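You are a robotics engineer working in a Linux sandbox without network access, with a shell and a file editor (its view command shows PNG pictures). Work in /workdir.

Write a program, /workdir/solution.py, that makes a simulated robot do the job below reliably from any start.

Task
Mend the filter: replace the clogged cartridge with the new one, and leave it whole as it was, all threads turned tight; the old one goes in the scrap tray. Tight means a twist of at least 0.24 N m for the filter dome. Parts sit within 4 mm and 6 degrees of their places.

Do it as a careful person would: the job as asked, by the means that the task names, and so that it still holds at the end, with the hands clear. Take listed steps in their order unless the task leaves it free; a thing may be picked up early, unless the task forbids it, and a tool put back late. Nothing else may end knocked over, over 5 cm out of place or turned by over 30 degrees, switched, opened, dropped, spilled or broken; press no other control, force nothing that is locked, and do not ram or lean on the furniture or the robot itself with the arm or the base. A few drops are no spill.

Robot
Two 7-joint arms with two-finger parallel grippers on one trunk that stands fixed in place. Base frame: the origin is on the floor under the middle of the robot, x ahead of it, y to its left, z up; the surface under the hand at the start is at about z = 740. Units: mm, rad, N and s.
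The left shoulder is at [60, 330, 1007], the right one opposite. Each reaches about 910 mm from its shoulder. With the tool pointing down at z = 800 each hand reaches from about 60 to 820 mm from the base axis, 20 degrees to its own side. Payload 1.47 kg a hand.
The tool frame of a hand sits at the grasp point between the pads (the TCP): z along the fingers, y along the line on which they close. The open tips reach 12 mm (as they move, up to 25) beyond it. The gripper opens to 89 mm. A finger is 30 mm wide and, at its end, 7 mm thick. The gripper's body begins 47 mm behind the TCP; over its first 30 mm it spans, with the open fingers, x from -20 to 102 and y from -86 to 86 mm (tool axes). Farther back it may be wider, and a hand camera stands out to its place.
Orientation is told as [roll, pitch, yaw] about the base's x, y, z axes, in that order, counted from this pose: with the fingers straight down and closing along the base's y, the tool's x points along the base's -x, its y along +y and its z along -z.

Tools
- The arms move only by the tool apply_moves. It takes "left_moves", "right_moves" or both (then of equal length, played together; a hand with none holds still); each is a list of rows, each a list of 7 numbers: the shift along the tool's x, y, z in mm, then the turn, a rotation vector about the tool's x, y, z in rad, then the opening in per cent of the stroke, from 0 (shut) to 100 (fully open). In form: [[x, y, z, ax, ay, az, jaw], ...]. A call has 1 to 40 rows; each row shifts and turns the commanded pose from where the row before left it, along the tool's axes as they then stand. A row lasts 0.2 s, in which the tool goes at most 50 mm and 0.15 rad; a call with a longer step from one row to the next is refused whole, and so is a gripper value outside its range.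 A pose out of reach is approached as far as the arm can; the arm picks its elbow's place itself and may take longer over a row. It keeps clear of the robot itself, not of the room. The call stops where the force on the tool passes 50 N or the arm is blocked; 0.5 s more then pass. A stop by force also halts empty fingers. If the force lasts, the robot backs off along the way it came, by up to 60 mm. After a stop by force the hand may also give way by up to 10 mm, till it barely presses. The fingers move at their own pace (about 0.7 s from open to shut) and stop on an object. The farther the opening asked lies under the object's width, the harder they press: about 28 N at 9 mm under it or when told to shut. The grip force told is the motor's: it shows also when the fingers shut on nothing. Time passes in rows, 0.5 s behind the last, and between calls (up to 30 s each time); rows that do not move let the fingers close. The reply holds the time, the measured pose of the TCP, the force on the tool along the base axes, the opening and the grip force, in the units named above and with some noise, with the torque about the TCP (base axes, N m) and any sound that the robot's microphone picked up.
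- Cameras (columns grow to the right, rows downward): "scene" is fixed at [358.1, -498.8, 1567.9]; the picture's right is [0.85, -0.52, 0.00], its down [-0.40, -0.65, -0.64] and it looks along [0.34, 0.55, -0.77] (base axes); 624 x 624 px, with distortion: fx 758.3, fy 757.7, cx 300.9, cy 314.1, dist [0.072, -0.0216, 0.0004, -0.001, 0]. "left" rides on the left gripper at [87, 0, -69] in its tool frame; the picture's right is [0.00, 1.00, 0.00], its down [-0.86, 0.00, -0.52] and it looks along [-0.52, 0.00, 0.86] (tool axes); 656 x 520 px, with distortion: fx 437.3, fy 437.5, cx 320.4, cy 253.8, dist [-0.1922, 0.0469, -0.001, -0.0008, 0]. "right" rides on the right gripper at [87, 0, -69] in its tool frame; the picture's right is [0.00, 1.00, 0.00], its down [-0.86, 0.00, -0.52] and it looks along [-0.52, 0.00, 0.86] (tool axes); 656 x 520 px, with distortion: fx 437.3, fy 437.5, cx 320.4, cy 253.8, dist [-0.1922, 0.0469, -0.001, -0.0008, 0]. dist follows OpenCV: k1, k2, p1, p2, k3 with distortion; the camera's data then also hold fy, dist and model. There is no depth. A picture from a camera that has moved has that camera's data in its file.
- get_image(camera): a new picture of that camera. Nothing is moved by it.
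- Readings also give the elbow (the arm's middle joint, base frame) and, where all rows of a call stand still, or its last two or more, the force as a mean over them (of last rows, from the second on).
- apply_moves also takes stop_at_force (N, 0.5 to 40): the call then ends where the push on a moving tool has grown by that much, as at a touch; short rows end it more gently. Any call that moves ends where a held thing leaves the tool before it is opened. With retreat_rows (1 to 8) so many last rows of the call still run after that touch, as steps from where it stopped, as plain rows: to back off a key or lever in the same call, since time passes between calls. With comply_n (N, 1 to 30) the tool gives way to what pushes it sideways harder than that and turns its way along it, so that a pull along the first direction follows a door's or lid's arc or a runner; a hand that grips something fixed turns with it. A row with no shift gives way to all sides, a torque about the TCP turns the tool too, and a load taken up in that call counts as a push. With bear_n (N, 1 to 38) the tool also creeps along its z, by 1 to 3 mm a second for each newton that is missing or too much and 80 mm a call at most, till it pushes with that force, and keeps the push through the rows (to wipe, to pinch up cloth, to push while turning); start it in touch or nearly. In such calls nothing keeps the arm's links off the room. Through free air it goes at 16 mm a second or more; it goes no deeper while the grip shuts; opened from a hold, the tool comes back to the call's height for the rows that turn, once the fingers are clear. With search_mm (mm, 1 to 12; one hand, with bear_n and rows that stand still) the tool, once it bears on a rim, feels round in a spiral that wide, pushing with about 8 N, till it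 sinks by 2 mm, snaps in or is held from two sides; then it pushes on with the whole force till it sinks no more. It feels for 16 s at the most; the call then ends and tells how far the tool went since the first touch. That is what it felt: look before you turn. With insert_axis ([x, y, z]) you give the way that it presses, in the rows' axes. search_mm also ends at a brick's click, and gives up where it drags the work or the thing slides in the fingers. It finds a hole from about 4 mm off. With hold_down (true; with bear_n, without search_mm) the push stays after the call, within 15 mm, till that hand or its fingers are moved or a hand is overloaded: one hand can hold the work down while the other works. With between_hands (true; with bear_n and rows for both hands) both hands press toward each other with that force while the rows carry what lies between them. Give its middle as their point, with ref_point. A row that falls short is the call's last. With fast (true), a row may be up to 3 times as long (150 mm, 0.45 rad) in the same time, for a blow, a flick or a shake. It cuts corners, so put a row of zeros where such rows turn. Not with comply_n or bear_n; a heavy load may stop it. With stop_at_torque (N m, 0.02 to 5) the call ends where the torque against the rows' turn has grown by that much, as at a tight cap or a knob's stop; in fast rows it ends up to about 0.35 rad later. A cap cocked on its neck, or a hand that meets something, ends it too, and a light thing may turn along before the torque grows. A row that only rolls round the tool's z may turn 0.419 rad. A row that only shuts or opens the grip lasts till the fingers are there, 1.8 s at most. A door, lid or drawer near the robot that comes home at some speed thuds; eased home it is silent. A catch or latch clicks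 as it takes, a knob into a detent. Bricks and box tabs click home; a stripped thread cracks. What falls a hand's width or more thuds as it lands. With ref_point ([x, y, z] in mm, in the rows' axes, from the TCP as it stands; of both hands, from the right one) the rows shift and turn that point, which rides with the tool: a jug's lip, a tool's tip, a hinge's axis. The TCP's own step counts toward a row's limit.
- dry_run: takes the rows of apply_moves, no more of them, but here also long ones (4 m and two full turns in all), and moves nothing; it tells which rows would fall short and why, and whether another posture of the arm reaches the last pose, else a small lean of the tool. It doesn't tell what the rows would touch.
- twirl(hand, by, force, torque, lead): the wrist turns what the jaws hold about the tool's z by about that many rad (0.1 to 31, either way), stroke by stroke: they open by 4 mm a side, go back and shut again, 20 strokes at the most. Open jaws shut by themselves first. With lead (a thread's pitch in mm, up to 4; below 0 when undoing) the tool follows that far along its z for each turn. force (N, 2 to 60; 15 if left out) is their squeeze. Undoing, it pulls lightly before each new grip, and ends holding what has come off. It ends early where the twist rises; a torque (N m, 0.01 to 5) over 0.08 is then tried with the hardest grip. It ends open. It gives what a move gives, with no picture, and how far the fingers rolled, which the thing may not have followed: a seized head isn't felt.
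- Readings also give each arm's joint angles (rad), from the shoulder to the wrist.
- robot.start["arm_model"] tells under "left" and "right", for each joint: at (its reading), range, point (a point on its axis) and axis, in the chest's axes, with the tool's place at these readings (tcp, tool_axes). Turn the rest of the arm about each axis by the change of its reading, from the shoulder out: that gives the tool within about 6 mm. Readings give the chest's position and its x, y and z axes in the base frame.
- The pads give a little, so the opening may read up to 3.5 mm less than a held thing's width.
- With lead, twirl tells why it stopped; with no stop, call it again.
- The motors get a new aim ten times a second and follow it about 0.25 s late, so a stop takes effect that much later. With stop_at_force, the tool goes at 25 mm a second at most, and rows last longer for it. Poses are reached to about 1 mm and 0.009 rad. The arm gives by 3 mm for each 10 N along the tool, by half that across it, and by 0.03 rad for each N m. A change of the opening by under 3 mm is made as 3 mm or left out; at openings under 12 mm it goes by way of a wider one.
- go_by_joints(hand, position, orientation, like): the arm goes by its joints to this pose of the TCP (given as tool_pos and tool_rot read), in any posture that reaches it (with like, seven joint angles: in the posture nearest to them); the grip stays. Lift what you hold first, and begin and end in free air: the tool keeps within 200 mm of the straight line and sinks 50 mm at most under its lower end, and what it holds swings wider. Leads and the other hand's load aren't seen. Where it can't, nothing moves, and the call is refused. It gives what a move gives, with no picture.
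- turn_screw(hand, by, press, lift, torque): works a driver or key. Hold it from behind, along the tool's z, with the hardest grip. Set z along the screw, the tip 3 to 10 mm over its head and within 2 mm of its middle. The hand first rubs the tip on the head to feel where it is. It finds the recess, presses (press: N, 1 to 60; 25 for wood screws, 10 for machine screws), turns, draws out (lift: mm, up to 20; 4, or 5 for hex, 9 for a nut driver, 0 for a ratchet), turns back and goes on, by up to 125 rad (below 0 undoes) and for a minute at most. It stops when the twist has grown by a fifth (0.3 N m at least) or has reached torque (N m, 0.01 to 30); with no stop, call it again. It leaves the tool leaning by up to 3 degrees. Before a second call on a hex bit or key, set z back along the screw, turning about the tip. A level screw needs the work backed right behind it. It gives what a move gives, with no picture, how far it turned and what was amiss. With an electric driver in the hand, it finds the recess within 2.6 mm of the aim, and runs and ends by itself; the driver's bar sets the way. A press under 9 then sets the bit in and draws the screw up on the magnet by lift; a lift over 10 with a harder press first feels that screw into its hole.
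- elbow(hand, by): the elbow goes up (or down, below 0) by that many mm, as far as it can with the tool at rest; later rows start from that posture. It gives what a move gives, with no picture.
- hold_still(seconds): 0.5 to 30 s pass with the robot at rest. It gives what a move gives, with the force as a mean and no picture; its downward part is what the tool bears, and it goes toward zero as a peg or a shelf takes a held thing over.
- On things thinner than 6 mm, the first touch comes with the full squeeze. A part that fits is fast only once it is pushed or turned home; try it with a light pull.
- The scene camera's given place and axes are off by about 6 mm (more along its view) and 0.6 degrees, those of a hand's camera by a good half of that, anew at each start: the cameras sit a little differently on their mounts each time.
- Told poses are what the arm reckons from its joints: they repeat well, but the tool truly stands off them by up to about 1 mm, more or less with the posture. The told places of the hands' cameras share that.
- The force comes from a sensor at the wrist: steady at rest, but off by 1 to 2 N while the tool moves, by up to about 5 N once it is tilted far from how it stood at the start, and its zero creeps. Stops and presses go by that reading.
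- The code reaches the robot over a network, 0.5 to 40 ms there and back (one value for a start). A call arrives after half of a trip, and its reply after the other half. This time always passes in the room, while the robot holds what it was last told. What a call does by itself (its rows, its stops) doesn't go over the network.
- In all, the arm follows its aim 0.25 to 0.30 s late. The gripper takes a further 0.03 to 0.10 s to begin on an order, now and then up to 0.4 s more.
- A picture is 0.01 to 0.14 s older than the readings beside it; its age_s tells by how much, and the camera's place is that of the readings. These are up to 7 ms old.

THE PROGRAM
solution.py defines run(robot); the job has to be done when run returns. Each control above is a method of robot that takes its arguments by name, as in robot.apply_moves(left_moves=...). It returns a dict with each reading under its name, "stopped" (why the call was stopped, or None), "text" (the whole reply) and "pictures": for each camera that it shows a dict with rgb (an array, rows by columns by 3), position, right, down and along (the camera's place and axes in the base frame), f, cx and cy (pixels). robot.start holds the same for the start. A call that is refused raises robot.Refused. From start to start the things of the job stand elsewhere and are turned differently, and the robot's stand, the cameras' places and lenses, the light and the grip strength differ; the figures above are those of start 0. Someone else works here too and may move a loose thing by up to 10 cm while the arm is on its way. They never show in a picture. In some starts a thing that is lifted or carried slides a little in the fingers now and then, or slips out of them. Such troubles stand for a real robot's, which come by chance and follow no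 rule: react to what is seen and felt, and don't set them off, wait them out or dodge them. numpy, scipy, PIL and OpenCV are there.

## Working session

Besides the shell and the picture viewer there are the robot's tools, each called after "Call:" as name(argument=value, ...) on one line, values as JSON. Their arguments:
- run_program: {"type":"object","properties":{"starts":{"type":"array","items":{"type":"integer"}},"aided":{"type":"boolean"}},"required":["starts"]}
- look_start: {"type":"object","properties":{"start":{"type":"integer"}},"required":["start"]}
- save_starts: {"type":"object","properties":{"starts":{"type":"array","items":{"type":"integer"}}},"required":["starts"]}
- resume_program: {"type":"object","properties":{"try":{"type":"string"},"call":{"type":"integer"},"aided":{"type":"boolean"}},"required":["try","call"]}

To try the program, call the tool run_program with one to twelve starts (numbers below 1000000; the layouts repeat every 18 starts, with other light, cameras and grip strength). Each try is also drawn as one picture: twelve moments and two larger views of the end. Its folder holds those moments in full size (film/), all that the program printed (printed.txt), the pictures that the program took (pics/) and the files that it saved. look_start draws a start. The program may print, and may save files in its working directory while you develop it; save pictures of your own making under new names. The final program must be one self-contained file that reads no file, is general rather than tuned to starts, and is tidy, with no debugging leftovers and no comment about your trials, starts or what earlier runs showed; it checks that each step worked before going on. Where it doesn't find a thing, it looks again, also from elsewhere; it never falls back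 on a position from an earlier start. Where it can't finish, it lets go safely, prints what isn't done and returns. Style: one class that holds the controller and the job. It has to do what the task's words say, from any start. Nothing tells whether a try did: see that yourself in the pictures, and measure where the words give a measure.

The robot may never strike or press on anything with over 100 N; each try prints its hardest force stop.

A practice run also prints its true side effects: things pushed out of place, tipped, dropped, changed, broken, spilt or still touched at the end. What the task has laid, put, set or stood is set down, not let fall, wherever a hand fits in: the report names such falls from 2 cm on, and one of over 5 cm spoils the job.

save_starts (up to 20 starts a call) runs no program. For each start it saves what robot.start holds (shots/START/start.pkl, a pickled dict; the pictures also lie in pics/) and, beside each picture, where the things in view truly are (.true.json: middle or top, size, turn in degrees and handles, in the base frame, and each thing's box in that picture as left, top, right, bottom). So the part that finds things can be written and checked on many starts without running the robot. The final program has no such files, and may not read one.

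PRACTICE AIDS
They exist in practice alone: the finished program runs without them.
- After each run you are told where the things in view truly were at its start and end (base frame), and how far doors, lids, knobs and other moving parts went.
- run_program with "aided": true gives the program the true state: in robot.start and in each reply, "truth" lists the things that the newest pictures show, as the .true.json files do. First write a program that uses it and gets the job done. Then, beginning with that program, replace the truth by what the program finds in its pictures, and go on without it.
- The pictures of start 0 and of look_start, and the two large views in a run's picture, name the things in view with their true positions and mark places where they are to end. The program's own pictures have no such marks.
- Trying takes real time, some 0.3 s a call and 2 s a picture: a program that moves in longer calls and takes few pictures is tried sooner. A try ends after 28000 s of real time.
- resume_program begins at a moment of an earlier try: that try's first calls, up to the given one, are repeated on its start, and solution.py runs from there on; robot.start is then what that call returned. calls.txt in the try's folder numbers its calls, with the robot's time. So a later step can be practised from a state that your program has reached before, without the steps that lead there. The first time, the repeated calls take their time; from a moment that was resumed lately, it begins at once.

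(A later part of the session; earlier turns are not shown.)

```bash
cd /workdir && cat dev/devtail.py dev/build.py dev/w1.py dev/data.py dev/show.py dev/trail.py dev/rep.sh dev/brief.sh
```

```text
# ======== dev only ========
import pickle, time, traceback, os
DEV = __DEV__
NM = {'dome': 'filter dome', 'cage': 'cartridge cage', 'stopper': 'sealing stopper', 'old cartridge': 'clogged cartridge', 'new cartridge': 'new cartridge', 'tray': 'scrap tray', 'base': 'water filter'}
class Spy:
    def __init__(s, robot):
        s.r = robot; s.start = robot.start; s.Refused = robot.Refused; s.n = 0; s.truth = {}; s.seen = set(); s.t = 0
    def __getattr__(s, k):
        def f(**kw):
            if s.n > DEV.get('cap', 700): raise SystemError('dev cap')
            rep = getattr(s.r, k)(**kw); s.n += 1; s.t = rep.get('t', s.t)
            if k == 'get_image':
                s.seen = set()
                for t in rep.get('truth') or []: s.truth[t['name']] = t; s.seen.add(t['name'])
            x = [l for l in rep['text'].split('\n') if not l.startswith(('left_', 'right_', 'chest', 't:', 'left joints', 'right joints', 'every row', 'stops so', 'hardest press')) and 'changed by as much' not in l and k != 'get_image']
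            if x: print('      [%d %s]' % (s.n, k), ' | '.join(x)[:260])
            return rep
        return f
_track, _best_fit = track, best_fit
LAST = {}
def track(views, name, pose, others):
    global fit
    f0 = fit; shares = []
    def f(*a, **k):
        r = f0(*a, **k); shares.append(r[1]); return r
    fit = f
    try: r = _track(views, name, pose, others)
    finally: fit = f0
    LAST['share'] = 'sh %.2f/%.2f ag %.2f' % (max(shares[:4]), max(shares), agreement(views, name, pose if r is None else r))
    return r
def best_fit(views, name, poses, others):
    t = time.time(); p, q = _best_fit(views, name, poses, others)
    print('    best_fit', name, len(views), 'views', len(poses), 'poses', 'q %.2f' % q, None if p is None else (middle_of(name, p).round().tolist(), round(np.degrees(tilt_of(p)))), '%.1fs' % (time.time() - t))
    return p, q
def r1(x): return np.round(x, 1).tolist()
class Dev(FilterMender):
    def __init__(s, robot):
        super().__init__(robot); s.log = []; s.step = ''; s.states = {}
        rng = np.random.default_rng(sum(int(p['rgb'].sum()) for k, p in robot.start.get('pictures', {}).items() if k == 'scene') + DEV.get('seed', 0))
        steps = DEV.get('steps', ['clear_away dome', 'clear_away cage', 'scrap old cartridge', 'mount new cartridge', 'mount cage', 'mount dome'])
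        s.drops = {str(k): rng.uniform(*DEV.get('frac', (0.15, 0.85))) for k in rng.permutation(steps)[:DEV.get('drops', 0)]}
        s.fakes = {str(k): rng.uniform(25, 100) * unit(rng.normal(size=3) * [1, 1, 0]) for k in rng.permutation(['mount new cartridge', 'mount cage', 'mount dome', 'scrap old cartridge', 'clear_away cage', 'tighten'])[:DEV.get('fakes', 0)]}
        print('DEV DROPS', s.drops, s.fakes)
    def say(s, *a): print('%4d %5.0f' % (s.robot.n, s.robot.t), *a)
    def err(s, name):
        t = s.robot.truth.get(NM[name])
        if NM[name] not in s.robot.seen or name not in s.where: return ''
        p = s.where[name]
        m = carry(p, np.array([46.2, 8.5, 70])) if name == 'base' else middle_of(name, p)
        return 'ERR %s tilt %d/%d' % (r1(m - t['centre']), round(np.degrees(tilt_of(p))), t['tilt'])
    def look(s, camera=None):
        v = super().look(camera); c = camera or s.hand; p = dict(s.readings['pictures'][c]); p['rgb'] = cv2.imencode('.png', p['rgb'])[1]
        s.log.append(dict(tag=s.step, n=s.robot.n, cam=c, pic=p, tool=None if c == 'scene' else s.tool(), gap=float(s.reading('finger_gap')), mount=s.mounts.get(c), wood=s.woods[c], where=dict(s.where), held=s.held, truth={k: s.robot.truth[k] for k in s.robot.seen}))
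        return v
    def sees(s, name):
        b = s.where[name]; ok = super().sees(name); s.log[-1].setdefault('sees', []).append((name, b, ok, s.where[name]))
        s.say('  pic%d sees' % (len(s.log) - 1), name, ok, LAST['share'], 'at', r1(s.where[name][:3, 3]), 'tilt %.1f' % np.degrees(tilt_of(s.where[name])), 'moved', r1((s.where[name] - b)[:3, 3]), s.err(name)); return ok
    def locate(s, name, *a):
        s.say(' locate', name); r = super().locate(name, *a)
        s.say(' located', name, r is not None, 'pic%d' % (len(s.log) - 1), r1(s.where[name][:3, 3]) if name in s.where else None, s.err(name)); return r
    def calibrate(s, *a):
        r = super().calibrate(*a); m = s.mounts.get(s.hand); s.say(' calibrate', s.hand, None if m is None else (r1(m[:3, 3]), Rotation.from_matrix(m[:3, :3]).as_rotvec().round(4).tolist())); return r
    def feel_to(s, goal, *a, **k):
        r = super().feel_to(goal, *a, **k)
        s.say('  feel', r1(s.aim[:3]), 'short %.1f' % r, 'F', s.reading('wrist_force').tolist(), 'foot %s' % r1(carry(s.tool(), s.grip[:3, 3])) if s.held else ''); return r
    def travel(s, goal, **k):
        try: super().travel(goal, **k)
        finally:
            if DEV.get('verbose'): s.say('  travel', s.hand, np.round(s.aim, 2).tolist(), 'goal z %.0f' % goal[2], 'elbow', s.reading('elbow').round().tolist(), 'q7 %.1f' % s.reading('joint angles')[6])
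    def command(s, control, **k):
        want = s.aim.copy(); key = s.hand + '_moves'
        if s.held and control == 'apply_moves' and s.step in s.drops and len(k) == 1:
            rows = k[key]; d = np.cumsum([np.linalg.norm(r[:3]) for r in rows])
            if d[-1] > 100:
                i = int(np.argmax(d > d[-1] * s.drops.pop(s.step))); s.say('DEV DROP', s.held, 'row', i, 'of', len(rows))
                jaw = min(100., (s.width + 14) / .888)
                s.robot.apply_moves(**{key: rows[:i] + [r[:6] + [jaw] for r in (rows + [[0.] * 7] * 3)[i:i + 3]]}); k[key] = [[0.] * 7] * 2
        try: return super().command(control, **k)
        finally:
            m = s.measured_aim(s.hand); d = m - want
            if s.step in DEV.get('trace', ()) or np.abs(d[:3]).max() > 9 and 'stop_at_force' not in k or np.abs(d[3:]).max() > .05:
                s.say('    cmd', control, 'at', np.round(m, 2).tolist(), 'miss', np.round(d, 3).tolist(), 'F', s.reading('wrist_force').tolist(), 'T', s.reading('ft_torque').tolist(), 'gap', s.reading('finger_gap'), 'elbow', s.reading('elbow').round().tolist())
    def set_gap(s, gap):
        super().set_gap(gap)
        if gap == 0: s.say('  shut', s.reading('finger_gap'), np.round(s.aim, 2).tolist(), 'F', s.reading('wrist_force').tolist())
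    def twist(s):
        t = super().twist(); s.say('  twist', t, np.round(s.aim, 2).tolist(), 'F', s.reading('wrist_force').tolist()); return t
    def snapshot(s):
        s.states[s.robot.n] = pickle.dumps({k: v for k, v in s.__dict__.items() if k not in ('robot', 'log', 'view', 'readings', 'states', 'drops', 'fakes', 'first_views')})
    def next_step(s):
        s.snapshot(); st = super().next_step()
        s.step = 'end' if st is None else ' '.join([st[0].__name__, *st[1:]]); s.say('STEP', s.step)
        if s.step == DEV.get('until'): return None
        if s.step in s.fakes:
            n = {'scrap old cartridge': 'tray', 'clear_away cage': 'base', 'tighten': 'base'}.get(s.step) or st[1]; d = s.fakes.pop(s.step)
            s.say('DEV DROP fake move of', n, r1(d)); low = s.low.copy(); s.update(n, frame(d) @ s.where[n]); s.low = low
        return st
    def recover(s):
        s.step = 'recover'; s.say('RECOVER'); super().recover()
def run(robot):
    j = Dev(Spy(robot)); t = time.time()
    if DEV.get('resume'):
        name, n = DEV['resume']; j.__dict__.update(pickle.loads(pickle.load(open('/workdir/runs/%s/states.pkl' % name, 'rb'))[n])); j.robot.n = n
    try: exec(open('/workdir/dev/' + DEV['exp']).read(), dict(globals(), j=j)) if DEV.get('exp') else j.work()
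    except Exception: print('CRASH', traceback.format_exc())
    finally:
        pickle.dump(j.log, open('log.pkl', 'wb')); pickle.dump(j.states, open('states.pkl', 'wb'))
        print('real %.0f s cpu %.0f' % (time.time() - t, time.process_time())); print(' ' * 3000)
import sys
d='/workdir/dev/'
s=open(d+'vis.py').read()+'\n\n'+open(d+'job.py').read()
if len(sys.argv)>1: s+=open(d+'devtail.py').read().replace('__DEV__',sys.argv[1])
compile(s,'solution.py','exec'); open('/workdir/solution.py','w').write(s)
# offline test of the search: wide views and close sets in the logs
import sys,pickle,glob,time,numpy as np
from data import load
exec(open('vis.py').read()); exec(open('job.py').read())
NM = {'dome': 'filter dome', 'cage': 'cartridge cage', 'stopper': 'sealing stopper', 'old cartridge': 'clogged cartridge', 'new cartridge': 'new cartridge', 'tray': 'scrap tray', 'base': 'water filter'}
def ctl(run,n):
    S=pickle.load(open('/workdir/runs/%s/states.pkl'%run,'rb')); k=max(k for k in S if k<n)
    j=FilterMender.__new__(FilterMender); j.__dict__.update(pickle.loads(S[k])); return j
def vw(l): return make_view(l['pic'],np.eye(4) if l['mount'] is None else l['mount'],l['wood'],*(() if l['tool'] is None else (l['tool'],l['gap'])))
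if __name__=='__main__':
  for run in sys.argv[2:]:
    L=load(run); seen={}
    for i,l in enumerate(L):
        if not l['tag'].startswith('check') or l['tool'] is None: continue
        name=l['tag'][6:]
        if name in FLAT: continue
        wide=abs(l['tool'][2,3]-1020)<4 and i+1<len(L) and L[i+1]['cam']=='scene'
        close=i+3<len(L) and l['tool'][2,2]>-0.97 and all(L[i+k]['tag']==l['tag'] and L[i+k]['tool'] is not None for k in range(4)) and name in l['where']
        if not (wide if sys.argv[1]=='wide' else close): continue
        j=ctl(run,l['n']); key=(name,tuple(sorted(j.where)),j.step); seen[key]=seen.get(key,0)+1
        if seen[key]>4: continue
        j.where={k:p for k,p in l['where'].items() if k!=name}
        t=l['truth'].get(NM[name]); t0=time.time()
        if wide:
            V=[vw(l)]; allowed=np.any([j.reaches(one,GRID,770) for one in SIDES],0)
        else:
            V=[vw(x) for x in L[i:i+4]]; allowed=span(GRID,middle_of(name,l['where'][name]))<120
            t=next((x['truth'][NM[name]] for x in L[i:i+4] if NM[name] in x['truth']),None)
        p,q=best_fit(V,name,j.candidates(V,name,j.rests(name),allowed),j.others(name))
        m=None if p is None else middle_of(name,p)
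        e=None if t is None or p is None else np.linalg.norm(m-t['centre'])
        ok=e is not None and e<(12 if wide else 4)
        if p is None and t is None: continue
        print(run[9:],i,name[:7],'OK ' if ok else 'bad','%.2f'%q,'' if p is None else '%s %d'%(m.round().astype(int).tolist(),np.degrees(tilt_of(p))),'T' if t else '',('%d'%t['tilt'] if ok else '%s %d'%([int(x) for x in t['centre']],t['tilt'])) if t else '')
import pickle,cv2,numpy as np,glob
def load(run):
    L=pickle.load(open(glob.glob(f'/workdir/runs/{run}')[0]+'/log.pkl','rb'))
    for l in L:
        if l['pic']['rgb'].ndim<3: l['pic']['rgb']=cv2.imdecode(l['pic']['rgb'],1)
    return L
def sheet(ims,labels,cols,sc,out='/workdir/v/a.png'):
    ims=[cv2.resize(np.ascontiguousarray(i[:,:,::-1]),None,fx=sc,fy=sc,interpolation=cv2.INTER_AREA if sc<1 else cv2.INTER_CUBIC) for i in ims]
    H=max(i.shape[0] for i in ims);W=max(i.shape[1] for i in ims);rows=(len(ims)+cols-1)//cols
    M=np.zeros((rows*H,cols*W,3),np.uint8)
    for k,i in enumerate(ims):
        cv2.putText(i,str(labels[k]),(4,14),0,.45,(0,255,255),1)
        M[k//cols*H:k//cols*H+i.shape[0],k%cols*W:k%cols*W+i.shape[1]]=i
    cv2.imwrite(out,M)
import sys
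from data import *
from vis import *
import t1
run=sys.argv[1]; idx=[int(a) for a in sys.argv[2].split(',')]; names=sys.argv[3].split(',') if len(sys.argv)>3 and sys.argv[3] else []
L=load(run); ims=[]
for i in idx:
    l=L[i]; im=l['pic']['rgb'].copy()
    if names:
        v=make_view(l['pic'],np.eye(4) if l['mount'] is None else l['mount'],l['wood'],*(() if l['tool'] is None else (l['tool'],l['gap'])))
        W=dict(l['where']); W.update({s[0]:s[3] for s in l.get('sees',[])})
        for n in names:
            if n in W: t1.draw(im,v,n,W[n],[(k,p) for k,p in W.items() if k!=n])
    ims.append(im)
cols=min(len(idx),3 if len(idx)<=6 or len(idx)==9 else 4)
sheet(ims,['%d %s n%d'%(i,L[i]['tag'],L[i]['n']) for i in idx],cols,float(sys.argv[4]) if len(sys.argv)>4 else min(1,1.9/cols))
import sys,pickle,numpy as np
L=pickle.load(open('/workdir/runs/%s/log.pkl'%sys.argv[1],'rb'))
NM={'dome':'filter dome','cage':'cartridge cage','stopper':'sealing stopper','old':'clogged cartridge','new':'new cartridge','tray':'scrap tray','base':'water filter','dish':'steel dish'}
a,b=(int(x) for x in sys.argv[3].split('-')) if len(sys.argv)>3 else (0,9999)
for k in sys.argv[2].split(','):
    last=None; out=[]
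    for i,l in enumerate(L):
        t=l['truth'].get(NM[k])
        if t and a<=i<=b:
            v=np.r_[t['centre'],t['yaw']*(k in('base','tray')),t['tilt']]
            if last is None or np.abs(v-last).max()>3: out.append('%d(n%d):%s'%(i,l['n'],','.join('%d'%x for x in v))); last=v
    print(k,' '.join(out))
#!/bin/bash
# brief report of a run number
for d in /workdir/runs/$1_start*; do echo "== $(basename $d)"; grep -E "Trouble|Could not|mended|Not done|CRASH|Error|False|real|DROP|heard|cmd.*miss.*XX|\[[0-9]+ (apply|dry|twirl)" $d/printed.txt | grep -v -E "push on the tool|torque grew|come off its" | cut -c1-${2:-190}; grep STEP $d/printed.txt | awk '{s=$1":"$4; for(i=5;i<=NF;i++) s=s" "$i; printf "%s, ", s} END {print ""}' | sed 's/cartridge/c/g; s/clear_away/clr/g'; grep "  twist" $d/printed.txt | awk '{printf "%s ", $4} END {print ""}'; done
#!/bin/bash
# brief.sh RUN [max lines]: drops, troubles, searches
grep -E "STEP|DROP |Trouble|Could|located|mended|Not done|CRASH" /workdir/runs/$1/printed.txt | grep -v -E "STEP check" | sed -E 's/^ *([0-9]+) +[0-9]+ +/\1 /; s/cartridge/c/g; s/Trouble: /!/; s/STEP //; s/ \(the readings.*//' | cut -c1-130 | tail -n +${3:-5} | head -${2:-40}
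```

```bash
cd /workdir && cat dev/x1.py; grep -h "sees base" runs/021_start*/printed.txt runs/022_start*/printed.txt | awk '{print $6, $8}' | sed 's/\/.*//' | sort | uniq -c | awk '{printf "%s:%s:%s  ", $2,$3,$1} END {print ""}'; grep -B3 "sees base False" runs/021_start*/printed.txt runs/022_start*/printed.txt | cut -c1-200 | head -40; ls runs | tail -30
```

```text
j.step='x'
def rep(t): j.say(t, np.round(j.aim,2).tolist(),'F',j.reading('wrist_force').tolist(),'T',j.reading('ft_torque').tolist())
j.check('stopper')
p=carry(j.where['stopper'],27.7*UP)
j.use('left',p)
j.travel(np.r_[p+45*UP,0,0,j.yaw_at(p)])
j.set_gap(0)
for f in (3,6,10,15,20):
    j.feel_to(np.r_[p[:2],SEATS['stopper']+27.7+25-8,j.aim[3:]],force=f,step=2); rep('push %d'%f)
j.move(shifted(j.aim,45*UP)); j.set_gap(OPEN)
j.look(); j.sees('base'); j.sees('stopper'); j.sees('cage')
True:0.57:1  True:0.58:3  True:0.59:2  True:0.60:1  True:0.61:3  True:0.62:3  True:0.63:2  True:0.64:4  True:0.65:3  True:0.66:5  True:0.67:7  True:0.68:6  True:0.69:6  True:0.70:1  True:0.71:4  True:0.72:6  True:0.73:8  True:0.74:4  True:0.75:5  True:0.76:4  True:0.77:7  True:0.78:7  True:0.79:4  True:0.80:7  True:0.81:8  True:0.82:5  True:0.83:4  True:0.84:9  True:0.85:8  True:0.86:4  True:0.87:2  True:0.88:1  True:0.89:2  True:0.94:1  
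020_start11
020_start13
020_start2
020_start3
020_start4
020_start5
021_start13
021_start4
021_start5
021_start6
021_start7
021_start8
022_start46
022_start48
022_start50
022_start51
022_start52
022_start53
023_start54
023_start55
023_start56
023_start57
023_start58
023_start59
023_start60
023_start61
024_start60
025_start60
026_start57
027_start56
```

```bash
cd /workdir && cat runs/022_start10/printed.txt | cut -c1-170 | head -150
```

```text
cat: runs/022_start10/printed.txt: No such file or directory
```

```bash
cd /workdir && cat runs/022_start46/printed.txt | cut -c1-160 | head -170
```

```text
   0     0 STEP survey
   0     0  locate tray
    best_fit tray 1 views 6 poses q 0.21 ([655.0, -293.0, 759.0], 0) 0.0s
    best_fit tray 1 views 6 poses q 0.82 ([637.0, -254.0, 760.0], 0) 0.0s
    best_fit tray 1 views 0 poses q 0.00 None 0.0s
   1     5   travel right [577.8, -261.9, 928.4, 0.04, -0.3, -0.37] goal z 928 elbow [121.0, -314.0, 1298.0] q7 -2.7
   3    10   travel right [627.5, -254.8, 910.1, 0.0, -0.0, -2.57] goal z 910 elbow [211.0, -215.0, 1236.0] q7 -0.8
   5    14   travel right [627.4, -254.6, 910.2, 0.0, -0.0, -1.47] goal z 910 elbow [212.0, -242.0, 1247.0] q7 -1.8
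   7    17   travel right [627.5, -254.4, 909.9, 0.0, -0.0, -0.37] goal z 910 elbow [214.0, -263.0, 1253.0] q7 -2.8
   8    17  calibrate right ([1.6, -0.8, -3.1], [-0.007, -0.0025, -0.0018])
    best_fit tray 4 views 1 poses q 0.81 ([646.0, -257.0, 759.0], 0) 0.0s
   8    17  located tray True pic3 [646.3, -257.2, 740.0] ERR [-1.7, -0.2, -0.5] tilt 0/0
   8    17  locate dome
    best_fit dome 1 views 6 poses q 0.67 ([574.0, 62.0, 845.0], 1) 0.1s
    best_fit dome 1 views 0 poses q 0.00 None 0.0s
    best_fit dome 1 views 6 poses q 0.11 ([516.0, 426.0, 848.0], 3) 0.1s
   9    22   travel right [470.8, -277.9, 1029.8, 0.0, -0.0, -0.67] goal z 1030 elbow [55.0, -370.0, 1302.0] q7 -2.2
  10    25   travel left [520.9, 90.1, 984.8, -0.14, -0.27, 0.02] goal z 984 elbow [102.0, 327.0, 1302.0] q7 -2.6
  12    30   travel left [564.9, 66.5, 966.6, 0.0, -0.0, 2.22] goal z 966 elbow [151.0, 171.0, 1242.0] q7 -0.8
  14    34   travel left [564.6, 66.7, 966.2, 0.0, -0.0, 1.12] goal z 966 elbow [161.0, 198.0, 1254.0] q7 -1.8
  16    37   travel left [564.8, 66.3, 969.3, 0.0, -0.0, 0.02] goal z 966 elbow [167.0, 214.0, 1259.0] q7 -2.8
  17    37  calibrate left ([-0.5, -4.3, 2.5], [-0.0054, -0.0023, -0.0037])
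    best_fit dome 4 views 1 poses q 0.62 ([567.0, 71.0, 840.0], 0) 0.0s
  17    37  located dome True pic7 [566.8, 71.3, 764.0] ERR [-1.2, 1.3, -0.7] tilt 0/0
    best_fit base 4 views 6 poses q 0.50 ([567.0, 71.0, 763.0], 0) 0.3s
  17    37  locate new cartridge
    best_fit new cartridge 1 views 6 poses q 0.96 ([613.0, 257.0, 797.0], 0) 0.1s
    best_fit new cartridge 1 views 6 poses q 0.14 ([494.0, 12.0, 792.0], 16) 0.1s
    best_fit new cartridge 1 views 6 poses q 0.89 ([608.0, 267.0, 797.0], 1) 0.1s
  18    42   travel left [553.9, 265.4, 927.9, -0.04, -0.3, 0.37] goal z 928 elbow [102.0, 338.0, 1302.0] q7 -2.6
  20    47   travel left [602.7, 258.5, 912.6, 0.0, -0.0, 2.57] goal z 910 elbow [190.0, 219.0, 1251.0] q7 -0.8
  22    50   travel left [602.7, 258.3, 910.2, 0.0, -0.0, 1.47] goal z 910 elbow [191.0, 243.0, 1260.0] q7 -1.8
  24    54   travel left [603.0, 258.5, 909.7, 0.0, -0.0, 0.37] goal z 910 elbow [193.0, 263.0, 1265.0] q7 -2.8
    best_fit new cartridge 4 views 6 poses q 0.78 ([606.0, 266.0, 794.0], 0) 0.3s
  25    54  located new cartridge True pic11 [606.5, 265.6, 744.0] ERR [-1.5, 0.6, 0.1] tilt 0/0
  25    54 STEP clear_away dome
  27    58   travel left [566.4, 71.1, 967.0, 0.0, -0.0, 0.03] goal z 967 elbow [175.0, 233.0, 1264.0] q7 -2.8
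  28    58   pic12 sees base True sh 0.78/0.78 ag 0.64 at [567.1, 71.6, 739.5] tilt 0.0 moved [0.4, 0.1, -0.0] ERR [-0.9, 1.6, -0.5] tilt 0/0
  28    58   pic12 sees dome True sh 0.72/0.74 ag 0.82 at [567.0, 71.2, 764.0] tilt 0.0 moved [-0.2, -0.1, -0.0] ERR [-1.0, 1.3, -0.7] tilt 0/0
  29    61   feel [566.5, 70.8, 921.3] short 0.7 F [0.1, 0.2, 0.1] 
  30    61   pic13 sees base True sh 0.75/0.75 ag 0.77 at [567.2, 72.1, 739.4] tilt 0.0 moved [0.1, 0.6, -0.0] ERR [-0.7, 2.2, -0.6] tilt 0/0
  30    61   pic13 sees dome True sh 0.78/0.78 ag 0.75 at [567.1, 71.7, 763.9] tilt 0.0 moved [-0.0, -0.1, -0.0] ERR [-0.9, 1.7, -0.8] tilt 0/0
  34    66   shut 37.2 [566.4, 70.6, 922.0, 0.0, 0.0, 0.03] F [-1.0, -2.4, 0.2]
      [35 twirl] fingers rolled: -17.977 | strokes: 6 | stopped: it has come off its thread and is still held
  35   132     cmd twirl at [567.0, 70.5, 937.8, 0.01, 0.01, 5.44] miss [0.6, -0.1, 15.8, 0.005, 0.007, 5.412] F [0.1, -0.1, -1.5] T [0.0, 0.02, 0.0] gap 37.2 e
  36   134   feel [566.8, 70.7, 950.6] short 0.8 F [-0.1, -0.2, -1.4] foot [565.9, 71.3, 792.5]
  37   137   travel left [567.4, 71.1, 1066.5, 0.01, 0.01, 5.44] goal z 961 elbow [178.0, 232.0, 1262.0] q7 2.7
  38   137   pic14 sees dome True sh 0.22/0.82 ag 0.71 at [567.0, 71.4, 904.9] tilt 0.2 moved [0.5, -0.2, -3.5] ERR [-0.1, 0.7, -0.8] tilt 0/0
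  41   148   travel left [405.4, 104.6, 931.5, 0.0, 0.01, -0.08] goal z 902 elbow [76.0, 335.0, 1304.0] q7 -2.6
  42   148   pic15 sees dome True sh 0.73/0.74 ag 0.74 at [404.6, 105.6, 769.9] tilt 0.0 moved [0.2, 0.7, 0.0] ERR [-0.5, 1.5, -0.8] tilt 0/0
  44   153   feel [405.2, 103.3, 901.1] short 7.6 F [-0.4, 0.2, 0.3] foot [404.4, 104.3, 739.5]
  48   157   pic16 sees dome True sh 0.54/0.59 ag 0.80 at [404.1, 104.2, 739.9] tilt 0.0 moved [-0.2, -0.0, -0.1] ERR [-0.9, 1.2, 0.2] tilt 0/0
  48   157 STEP clear_away cage
  50   161   travel left [567.1, 71.2, 890.3, 0.0, -0.0, 0.03] goal z 891 elbow [194.0, 231.0, 1254.0] q7 -2.7
  51   161   pic17 sees base True sh 0.66/0.66 ag 0.77 at [566.8, 71.5, 739.4] tilt 0.0 moved [-0.4, -0.6, -0.1] ERR [-1.1, 1.6, -0.6] tilt 0/0
  51   161   pic17 sees cage True sh 0.70/0.73 ag 0.56 at [566.9, 71.3, 765.8] tilt 0.0 moved [-0.0, -0.0, -0.1] ERR [-1.1, 1.3, 0.4] tilt 0/0
  52   163   feel [567.5, 71.1, 845.7] short 0.7 F [-0.2, 0.3, 0.0] 
  53   163   pic18 sees base True sh 0.61/0.61 ag 0.77 at [567.0, 71.5, 739.5] tilt 0.0 moved [0.2, -0.1, 0.1] ERR [-1.0, 1.5, -0.6] tilt 0/0
  53   163   pic18 sees cage True sh 0.69/0.72 ag 0.46 at [567.0, 71.3, 766.0] tilt 0.0 moved [-0.0, 0.1, 0.1] ERR [-1.0, 1.3, 0.6] tilt 0/0
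  57   169   shut 50.4 [567.2, 71.7, 846.0, 0.0, 0.0, 0.03] F [0.0, -0.2, -0.2]
  58   170   feel [567.1, 71.9, 858.5] short 0.5 F [-0.1, 0.3, -0.7] foot [566.9, 71.3, 778.5]
  59   173   travel left [566.7, 71.7, 974.2, 0.0, -0.0, 0.03] goal z 868 elbow [180.0, 244.0, 1265.0] q7 -2.7
  60   173   pic19 sees cage True sh 0.60/0.78 ag 0.66 at [566.3, 73.2, 893.9] tilt 0.7 moved [-0.1, 1.4, -0.2] ERR [-0.4, 0.6, -0.4] tilt 1/1
  62   178   travel left [395.4, -40.0, 850.2, -0.01, 0.0, -0.34] goal z 820 elbow [135.0, 234.0, 1278.0] q7 -2.7
  63   178   pic20 sees cage True sh 0.79/0.80 ag 0.68 at [395.3, -39.4, 770.0] tilt 0.1 moved [-0.2, 0.0, 0.0] ERR [-0.6, 0.5, -0.4] tilt 0/0
  65   182   feel [395.0, -40.8, 820.0] short 7.8 F [-0.2, 0.3, 0.4] foot [394.9, -40.2, 739.8]
  69   187   pic21 sees cage True sh 0.67/0.67 ag 0.82 at [394.6, -40.3, 740.0] tilt 0.0 moved [-0.4, -0.0, -0.0] ERR [-0.4, 0.7, 0.6] tilt 0/0
  69   187   pic21 sees stopper True sh 0.89/0.96 ag 1.00 at [394.2, -40.6, 824.9] tilt 0.0 moved [-0.4, -0.3, -0.0] ERR [-0.8, 1.4, -0.2] tilt 0/0
  69   187 STEP scrap old cartridge
  70   193   travel left [471.5, 410.8, 1029.5, 0.0, -0.0, 1.0] goal z 1030 elbow [48.0, 370.0, 1302.0] q7 -2.2
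  72   199   travel right [565.1, 71.4, 886.0, 0.0, -0.0, 0.17] goal z 887 elbow [221.0, -169.0, 1199.0] q7 -2.7
  73   199   pic22 sees base True sh 0.73/0.73 ag 0.77 at [567.1, 70.2, 739.5] tilt 0.0 moved [0.1, -1.3, 0.0] ERR [-0.8, 0.3, -0.5] tilt 0/0
  73   199   pic22 sees old cartridge True sh 0.76/0.77 ag 0.87 at [566.9, 70.8, 764.0] tilt 0.0 moved [-0.3, 0.8, 0.1] ERR [-0.1, -0.2, 0.1] tilt 0/0
  74   201   feel [567.0, 70.5, 841.9] short 0.3 F [-0.2, -0.1, 0.1] 
  75   201   pic23 sees base True sh 0.61/0.61 ag 0.69 at [567.5, 70.7, 739.7] tilt 0.0 moved [0.4, 0.5, 0.2] ERR [-0.4, 0.8, -0.3] tilt 0/0
  75   201   pic23 sees old cartridge True sh 0.73/0.74 ag 0.54 at [567.2, 71.2, 764.4] tilt 0.0 moved [-0.1, -0.1, 0.2] ERR [0.2, 0.2, 0.5] tilt 0/0
  79   206   shut 40.1 [567.7, 70.7, 841.9, 0.0, 0.0, 0.17] F [-0.4, -0.1, 0.2]
  80   208   feel [567.5, 70.5, 854.8] short 0.9 F [-0.3, 0.1, -1.1] foot [567.2, 70.0, 777.3]
  81   210   travel right [567.0, 70.3, 893.2, 0.0, -0.0, 0.17] goal z 865 elbow [223.0, -172.0, 1200.0] q7 -2.7
  82   210   pic24 sees old cartridge True sh 0.73/0.85 ag 0.62 at [565.6, 70.2, 815.4] tilt 0.3 moved [-1.1, 0.4, -0.3] ERR [-1.2, 0.3, 0.5] tilt 0/0
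  84   215   travel right [648.8, -257.3, 887.4, -0.0, 0.0, -0.38] goal z 822 elbow [238.0, -262.0, 1236.0] q7 -2.8
  85   215   pic25 sees old cartridge True sh 0.83/0.84 ag 0.58 at [647.8, -257.6, 809.6] tilt 0.2 moved [0.1, -0.8, 0.0] ERR [-0.1, -0.6, -0.3] tilt 0/0
  85   215   pic25 sees tray True sh 0.97/0.97 ag 0.76 at [646.9, -257.3, 740.0] tilt 0.0 moved [0.6, -0.1, -0.0] ERR [-1.1, -0.3, -0.5] tilt 0/0
  87   221   feel [647.8, -257.5, 824.6] short 10.8 F [-0.1, -0.2, 0.1] foot [646.9, -257.8, 746.8]
  91   226   pic26 sees old cartridge True sh 0.43/0.78 ag 0.89 at [646.4, -257.6, 744.8] tilt 0.0 moved [-0.6, 0.2, -2.0] ERR [-0.6, -0.6, 0.9] tilt 0/0
  91   226 STEP mount new cartridge
  92   230   travel right [470.9, -257.1, 1030.1, 0.0, -0.0, -0.62] goal z 1030 elbow [58.0, -362.0, 1303.0] q7 -2.2
  94   235   travel left [604.7, 265.4, 866.5, 0.0, -0.0, 0.38] goal z 867 elbow [210.0, 271.0, 1257.0] q7 -2.8
  95   235   pic27 sees new cartridge True sh 0.78/0.81 ag 0.97 at [606.5, 265.7, 744.1] tilt 0.0 moved [-0.0, 0.1, 0.1] ERR [-1.5, 0.7, 0.2] tilt 0/0
  96   238   feel [607.0, 265.2, 822.0] short 0.7 F [-0.1, 0.0, -0.1] 
  97   238   pic28 sees new cartridge True sh 0.82/0.87 ag 0.66 at [606.6, 265.5, 744.2] tilt 0.0 moved [0.2, -0.2, 0.1] ERR [-1.3, 0.5, 0.3] tilt 0/0
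  99   240   shut 42.0 [607.0, 265.3, 822.3, 0.0, 0.0, 0.38] F [0.0, 0.0, 0.0]
 100   242   feel [606.6, 265.3, 834.5] short 0.4 F [-0.4, 0.1, -1.2] foot [606.3, 265.4, 756.4]
 101   244   travel left [606.7, 265.8, 855.9, 0.0, -0.0, 0.38] goal z 844 elbow [215.0, 271.0, 1254.0] q7 -2.8
 102   244   pic29 sees new cartridge True sh 0.76/0.82 ag 0.65 at [605.9, 266.1, 777.8] tilt 0.2 moved [-0.5, 0.1, 0.0] ERR [-1.0, -0.1, -0.1] tilt 0/0
 104   247   travel left [566.4, 70.3, 895.0, 0.0, 0.01, 0.03] goal z 864 elbow [194.0, 234.0, 1255.0] q7 -2.7
 105   247   pic30 sees new cartridge True sh 0.80/0.86 ag 0.59 at [565.5, 70.7, 816.9] tilt 0.1 moved [-0.2, 0.3, -0.0] ERR [-1.5, 0.8, -0.0] tilt 0/0
 105   247   pic30 sees base True sh 0.80/0.80 ag 0.80 at [566.9, 71.3, 739.6] tilt 0.0 moved [-0.6, 0.6, -0.1] ERR [-1.0, 1.3, -0.4] tilt 0/0
 106   248   feel [567.9, 70.4, 869.3] short 1.0 F [-0.2, 0.1, -1.0] foot [567.0, 70.8, 791.2]
 108   252   feel [568.4, 71.2, 842.3] short 4.3 F [-0.2, 0.2, -0.2] foot [567.5, 71.6, 764.2]
 112   257   pic31 sees new cartridge True sh 0.85/0.86 ag 0.87 at [567.6, 71.6, 764.0] tilt 0.0 moved [0.1, -0.1, 0.0] ERR [-1.4, 0.6, 0.1] tilt 0/0
 112   257 STEP mount cage
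 113   260   travel right [469.9, -380.3, 1030.7, 0.0, -0.0, -0.92] goal z 1030 elbow [43.0, -373.0, 1301.0] q7 -2.2
 115   263   travel left [393.1, -39.8, 865.2, 0.0, -0.0, -0.34] goal z 865 elbow [133.0, 242.0, 1282.0] q7 -2.7
 116   263   pic32 sees cage True sh 0.69/0.69 ag 0.82 at [394.6, -40.5, 739.9] tilt 0.0 moved [0.0, -0.2, -0.0] ERR [-0.4, 0.5, 0.6] tilt 0/0
 117   266   feel [395.2, -41.1, 819.6] short 0.9 F [-0.4, 0.1, 0.1] 
 118   266   pic33 sees cage True sh 0.70/0.73 ag 0.74 at [394.8, -40.4, 740.0] tilt 0.0 moved [0.2, 0.1, 0.1] ERR [-0.2, 0.6, 0.6] tilt 0/0
 120   269   shut 50.4 [394.9, -40.2, 820.1, 0.0, 0.0, -0.34] F [0.0, 0.2, -0.1]
 121   270   feel [394.4, -39.7, 832.5] short 0.8 F [-0.2, 0.2, -0.6] foot [394.4, -39.7, 752.4]
 122   272   travel left [394.7, -39.9, 849.9, 0.0, -0.0, -0.34] goal z 842 elbow [136.0, 233.0, 1278.0] q7 -2.7
 123   272   pic34 sees cage True sh 0.73/0.73 ag 0.69 at [394.7, -39.7, 769.8] tilt 0.0 moved [-0.0, 0.2, -0.0] ERR [-1.3, 1.3, 0.4] tilt 0/0
 125   276   travel left [568.7, 70.7, 973.9, -0.0, 0.0, 0.03] goal z 944 elbow [182.0, 243.0, 1264.0] q7 -2.7
 126   276   pic35 sees cage True sh 0.73/0.73 ag 0.65 at [568.6, 71.3, 893.8] tilt 0.1 moved [0.1, 0.2, 0.0] ERR [-0.3, 0.2, 0.4] tilt 0/0
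 126   276   pic35 sees base True sh 0.81/0.81 ag 0.75 at [567.0, 71.3, 739.6] tilt 0.0 moved [0.0, -0.0, -0.0] ERR [-1.0, 1.3, -0.5] tilt 0/0
 126   276   pic35 sees new cartridge True sh 0.70/0.71 ag 0.59 at [567.9, 71.4, 764.0] tilt 0.0 moved [0.2, -0.1, 0.0] ERR [-1.1, 0.4, 0.1] tilt 0/0
 127   278   feel [568.1, 70.7, 949.9] short 0.5 F [-0.4, 0.2, -0.7] foot [568.0, 71.3, 869.8]
 128   285   feel [567.4, 70.6, 863.4] short 1.9 F [-0.2, 0.3, -0.5] foot [567.3, 71.2, 783.3]
 129   286   feel [567.4, 70.6, 863.3] short 0.5 F [-0.3, 0.4, -0.6] foot [567.3, 71.2, 783.2]
 130   288   feel [567.5, 70.8, 846.1] short 3.8 F [-0.5, 0.3, 0.4] foot [567.4, 71.4, 766.0]
 134   292   pic36 sees cage True sh 0.68/0.72 ag 0.55 at [567.5, 71.5, 765.9] tilt 0.0 moved [-0.0, 0.2, -0.1] ERR [-0.5, 0.5, 0.6] tilt 0/0
 134   292   pic36 sees stopper True sh 0.84/0.95 ag 1.00 at [568.3, 71.2, 849.9] tilt 0.0 moved [1.2, 0.1, -1.0] ERR [0.3, 1.2, -1.3] tilt 0/0
 134   292 STEP mount dome
 136   296   travel left [404.7, 105.3, 943.4, 0.0, -0.0, -0.08] goal z 943 elbow [67.0, 336.0, 1305.0] q7 -2.6
 137   296   pic37 sees dome True sh 0.54/0.59 ag 0.79 at [404.1, 104.4, 739.9] tilt 0.0 moved [-0.1, 0.2, -0.0] ERR [-0.9, 1.4, 0.2] tilt 0/0
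 138   298   feel [404.2, 104.1, 898.5] short 1.0 F [-0.6, -0.3, 0.0] 
 139   298   pic38 sees dome True sh 0.50/0.58 ag 0.69 at [404.4, 104.1, 739.3] tilt 0.0 moved [0.3, -0.3, -0.6] ERR [-0.6, 1.1, -0.4] tilt 0/0
 143   303   shut 37.2 [405.0, 103.3, 897.6, 0.0, 0.0, -0.08] F [-0.6, 0.0, -0.2]
 144   304   feel [404.8, 103.9, 909.8] short 0.7 F [-0.1, 0.4, -1.6] foot [404.1, 103.5, 751.5]
 145   306   travel left [404.6, 103.8, 927.8, 0.0, -0.0, -0.08] goal z 920 elbow [72.0, 331.0, 1304.0] q7 -2.6
 146   306   pic39 sees dome True sh 0.65/0.71 ag 0.71 at [403.8, 104.4, 769.6] tilt 0.2 moved [0.3, 1.0, 0.1] ERR [-1.0, 0.6, -1.1] tilt 0/0
 148   312   travel left [567.7, 69.5, 1065.1, -0.0, 0.0, 0.03] goal z 935 elbow [183.0, 246.0, 1265.0] q7 -2.7
 149   312   pic40 sees dome True sh 0.67/0.83 ag 0.76 at [566.6, 70.6, 907.4] tilt 0.3 moved [-0.0, 0.1, 0.5] ERR [-0.2, 1.3, -0.3] tilt 0/0
 149   312   pic40 sees base True sh 0.73/0.73 ag 0.82 at [566.7, 71.7, 739.6] tilt 0.0 moved [-0.2, 0.4, -0.0] ERR [-1.1, 1.8, -0.5] tilt 0/0
 150   318   feel [567.6, 71.9, 941.1] short 0.8 F [-0.3, 0.0, -1.4] foot [566.5, 73.0, 783.4]
 154   322   feel [567.7, 70.8, 931.9] short 14.8 F [-0.4, 1.6, -0.7] foot [566.5, 71.3, 774.2]
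 158   327   pic41 sees dome True sh 0.73/0.77 ag 0.82 at [566.7, 71.4, 774.2] tilt 0.0 moved [-0.0, 0.1, -0.0] ERR [-1.3, 1.4, -0.5] tilt 0/0
 158   327 STEP tighten
 159   335   travel left [566.7, 71.1, 976.9, 0.0, -0.0, 4.13] goal z 977 elbow [159.0, 193.0, 1252.0] q7 1.2
 160   335   pic42 sees base True sh 0.84/0.84 ag 0.60 at [567.2, 72.9, 739.6] tilt 0.0 moved [0.5, 1.1, 0.0] ERR [-0.8, 2.9, -0.5] tilt 0/0
 160   335   pic42 sees dome True sh 0.69/0.71 ag 0.82 at [567.0, 71.3, 774.2] tilt 0.0 moved [-0.2, -1.2, -0.0] ERR [-1.0, 1.3, -0.5] tilt 0/0
 161   338   feel [566.8, 71.6, 931.1] short 0.8 F [-0.4, -0.3, -0.5] 
 162   338   pic43 sees base True sh 0.83/0.83 ag 0.63 at [567.3, 73.0, 739.6] tilt 0.0 moved [0.0, 0.2, 0.0] ERR [-0.8, 3.1, -0.5] tilt 0/0
 162   338   pic43 sees dome True sh 0.60/0.70 ag 0.75 at [567.0, 71.1, 773.7] tilt 0.0 moved [-0.1, -0.4, -0.5] ERR [-1.0, 1.2, -1.0] tilt 0/0
 164   341   shut 37.6 [567.4, 71.2, 931.7, 0.0, 0.0, 4.13] F [-0.4, -0.1, 0.1]
 168   362   shut 37.6 [567.4, 71.5, 928.2, 0.0, 0.0, 4.13] F [-0.4, -0.2, 0.1]
 172   385   shut 38.0 [567.4, 71.2, 923.9, -0.0, 0.0, 4.12] F [-0.7, 0.0, 0.3]
 176   407   shut 37.6 [567.7, 71.9, 921.4, -0.0, 0.0, 4.13] F [-1.0, 0.1, 2.5]
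      [177 apply_moves] stopped in row 34 (left hand): the torque grew by the amount asked; the commanded pose is now the measured one
 177   417     cmd apply_moves at [566.1, 70.0, 919.3, -0.0, 0.0, 0.82] miss [-1.6, -1.9, 0.446, -0.002, 0.002, 0.696] F [0.0, -0.8, 1.0] T [0.07, -0.08, -0.14]
 179   424   twist 0.0 [566.0, 69.9, 919.3, -0.0, 0.0, 4.13] F [-0.5, -0.3, 0.0]
 180   426   shut 37.6 [566.4, 70.2, 919.8, -0.0, 0.0, 4.13] F [-1.0, 0.2, 2.7]
 181   427   twist 0.15 [566.4, 70.2, 919.8, -0.0, 0.01, 4.11] F [-1.1, 0.1, 2.7]
 182   428   twist 0.19 [566.4, 70.2, 919.7, -0.0, 0.01, 4.07] F [-1.1, 0.2, 2.9]
 183   429   twist 0.22 [566.3, 70.3, 919.7, -0.0, 0.01, 4.03] F [-1.4, -0.1, 2.9]
 184   430   twist 0.28 [566.3, 70.3, 919.7, -0.0, 0.01, 3.99] F [-1.3, 0.0, 2.8]
 185   432   twist 0.3 [566.3, 70.3, 919.7, -0.0, 0.01, 3.95] F [-0.5, 0.0, 0.3]
 186   433   twist 0.31 [566.3, 70.3, 919.6, -0.0, 0.01, 3.91] F [-0.9, -0.2, 0.0]
 187   434   twist 0.35 [566.3, 70.4, 919.6, -0.0, 0.01, 3.87] F [-0.9, -0.3, -0.1]
 191   439   pic44 sees base True sh 0.69/0.69 ag 0.66 at [567.4, 72.1, 739.6] tilt 0.0 moved [0.1, -1.0, 0.0] ERR [-0.8, 1.1, -0.4] tilt 0/0
 191   439   pic44 sees dome True sh 0.34/0.77 ag 0.84 at [566.9, 71.2, 764.3] tilt 0.0 moved [0.5, 1.8, 2.2] ERR [-1.1, 0.3, -0.4] tilt 0/0
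 191   439 STEP end
 192   446   travel left [430.2, 131.5, 1049.8, 0.0, -0.0, 0.29] goal z 1050 elbow [73.0, 365.0, 1302.0] q7 -2.2
The filter is mended.
real 612 s cpu 15
                                                                                                                                                                
```

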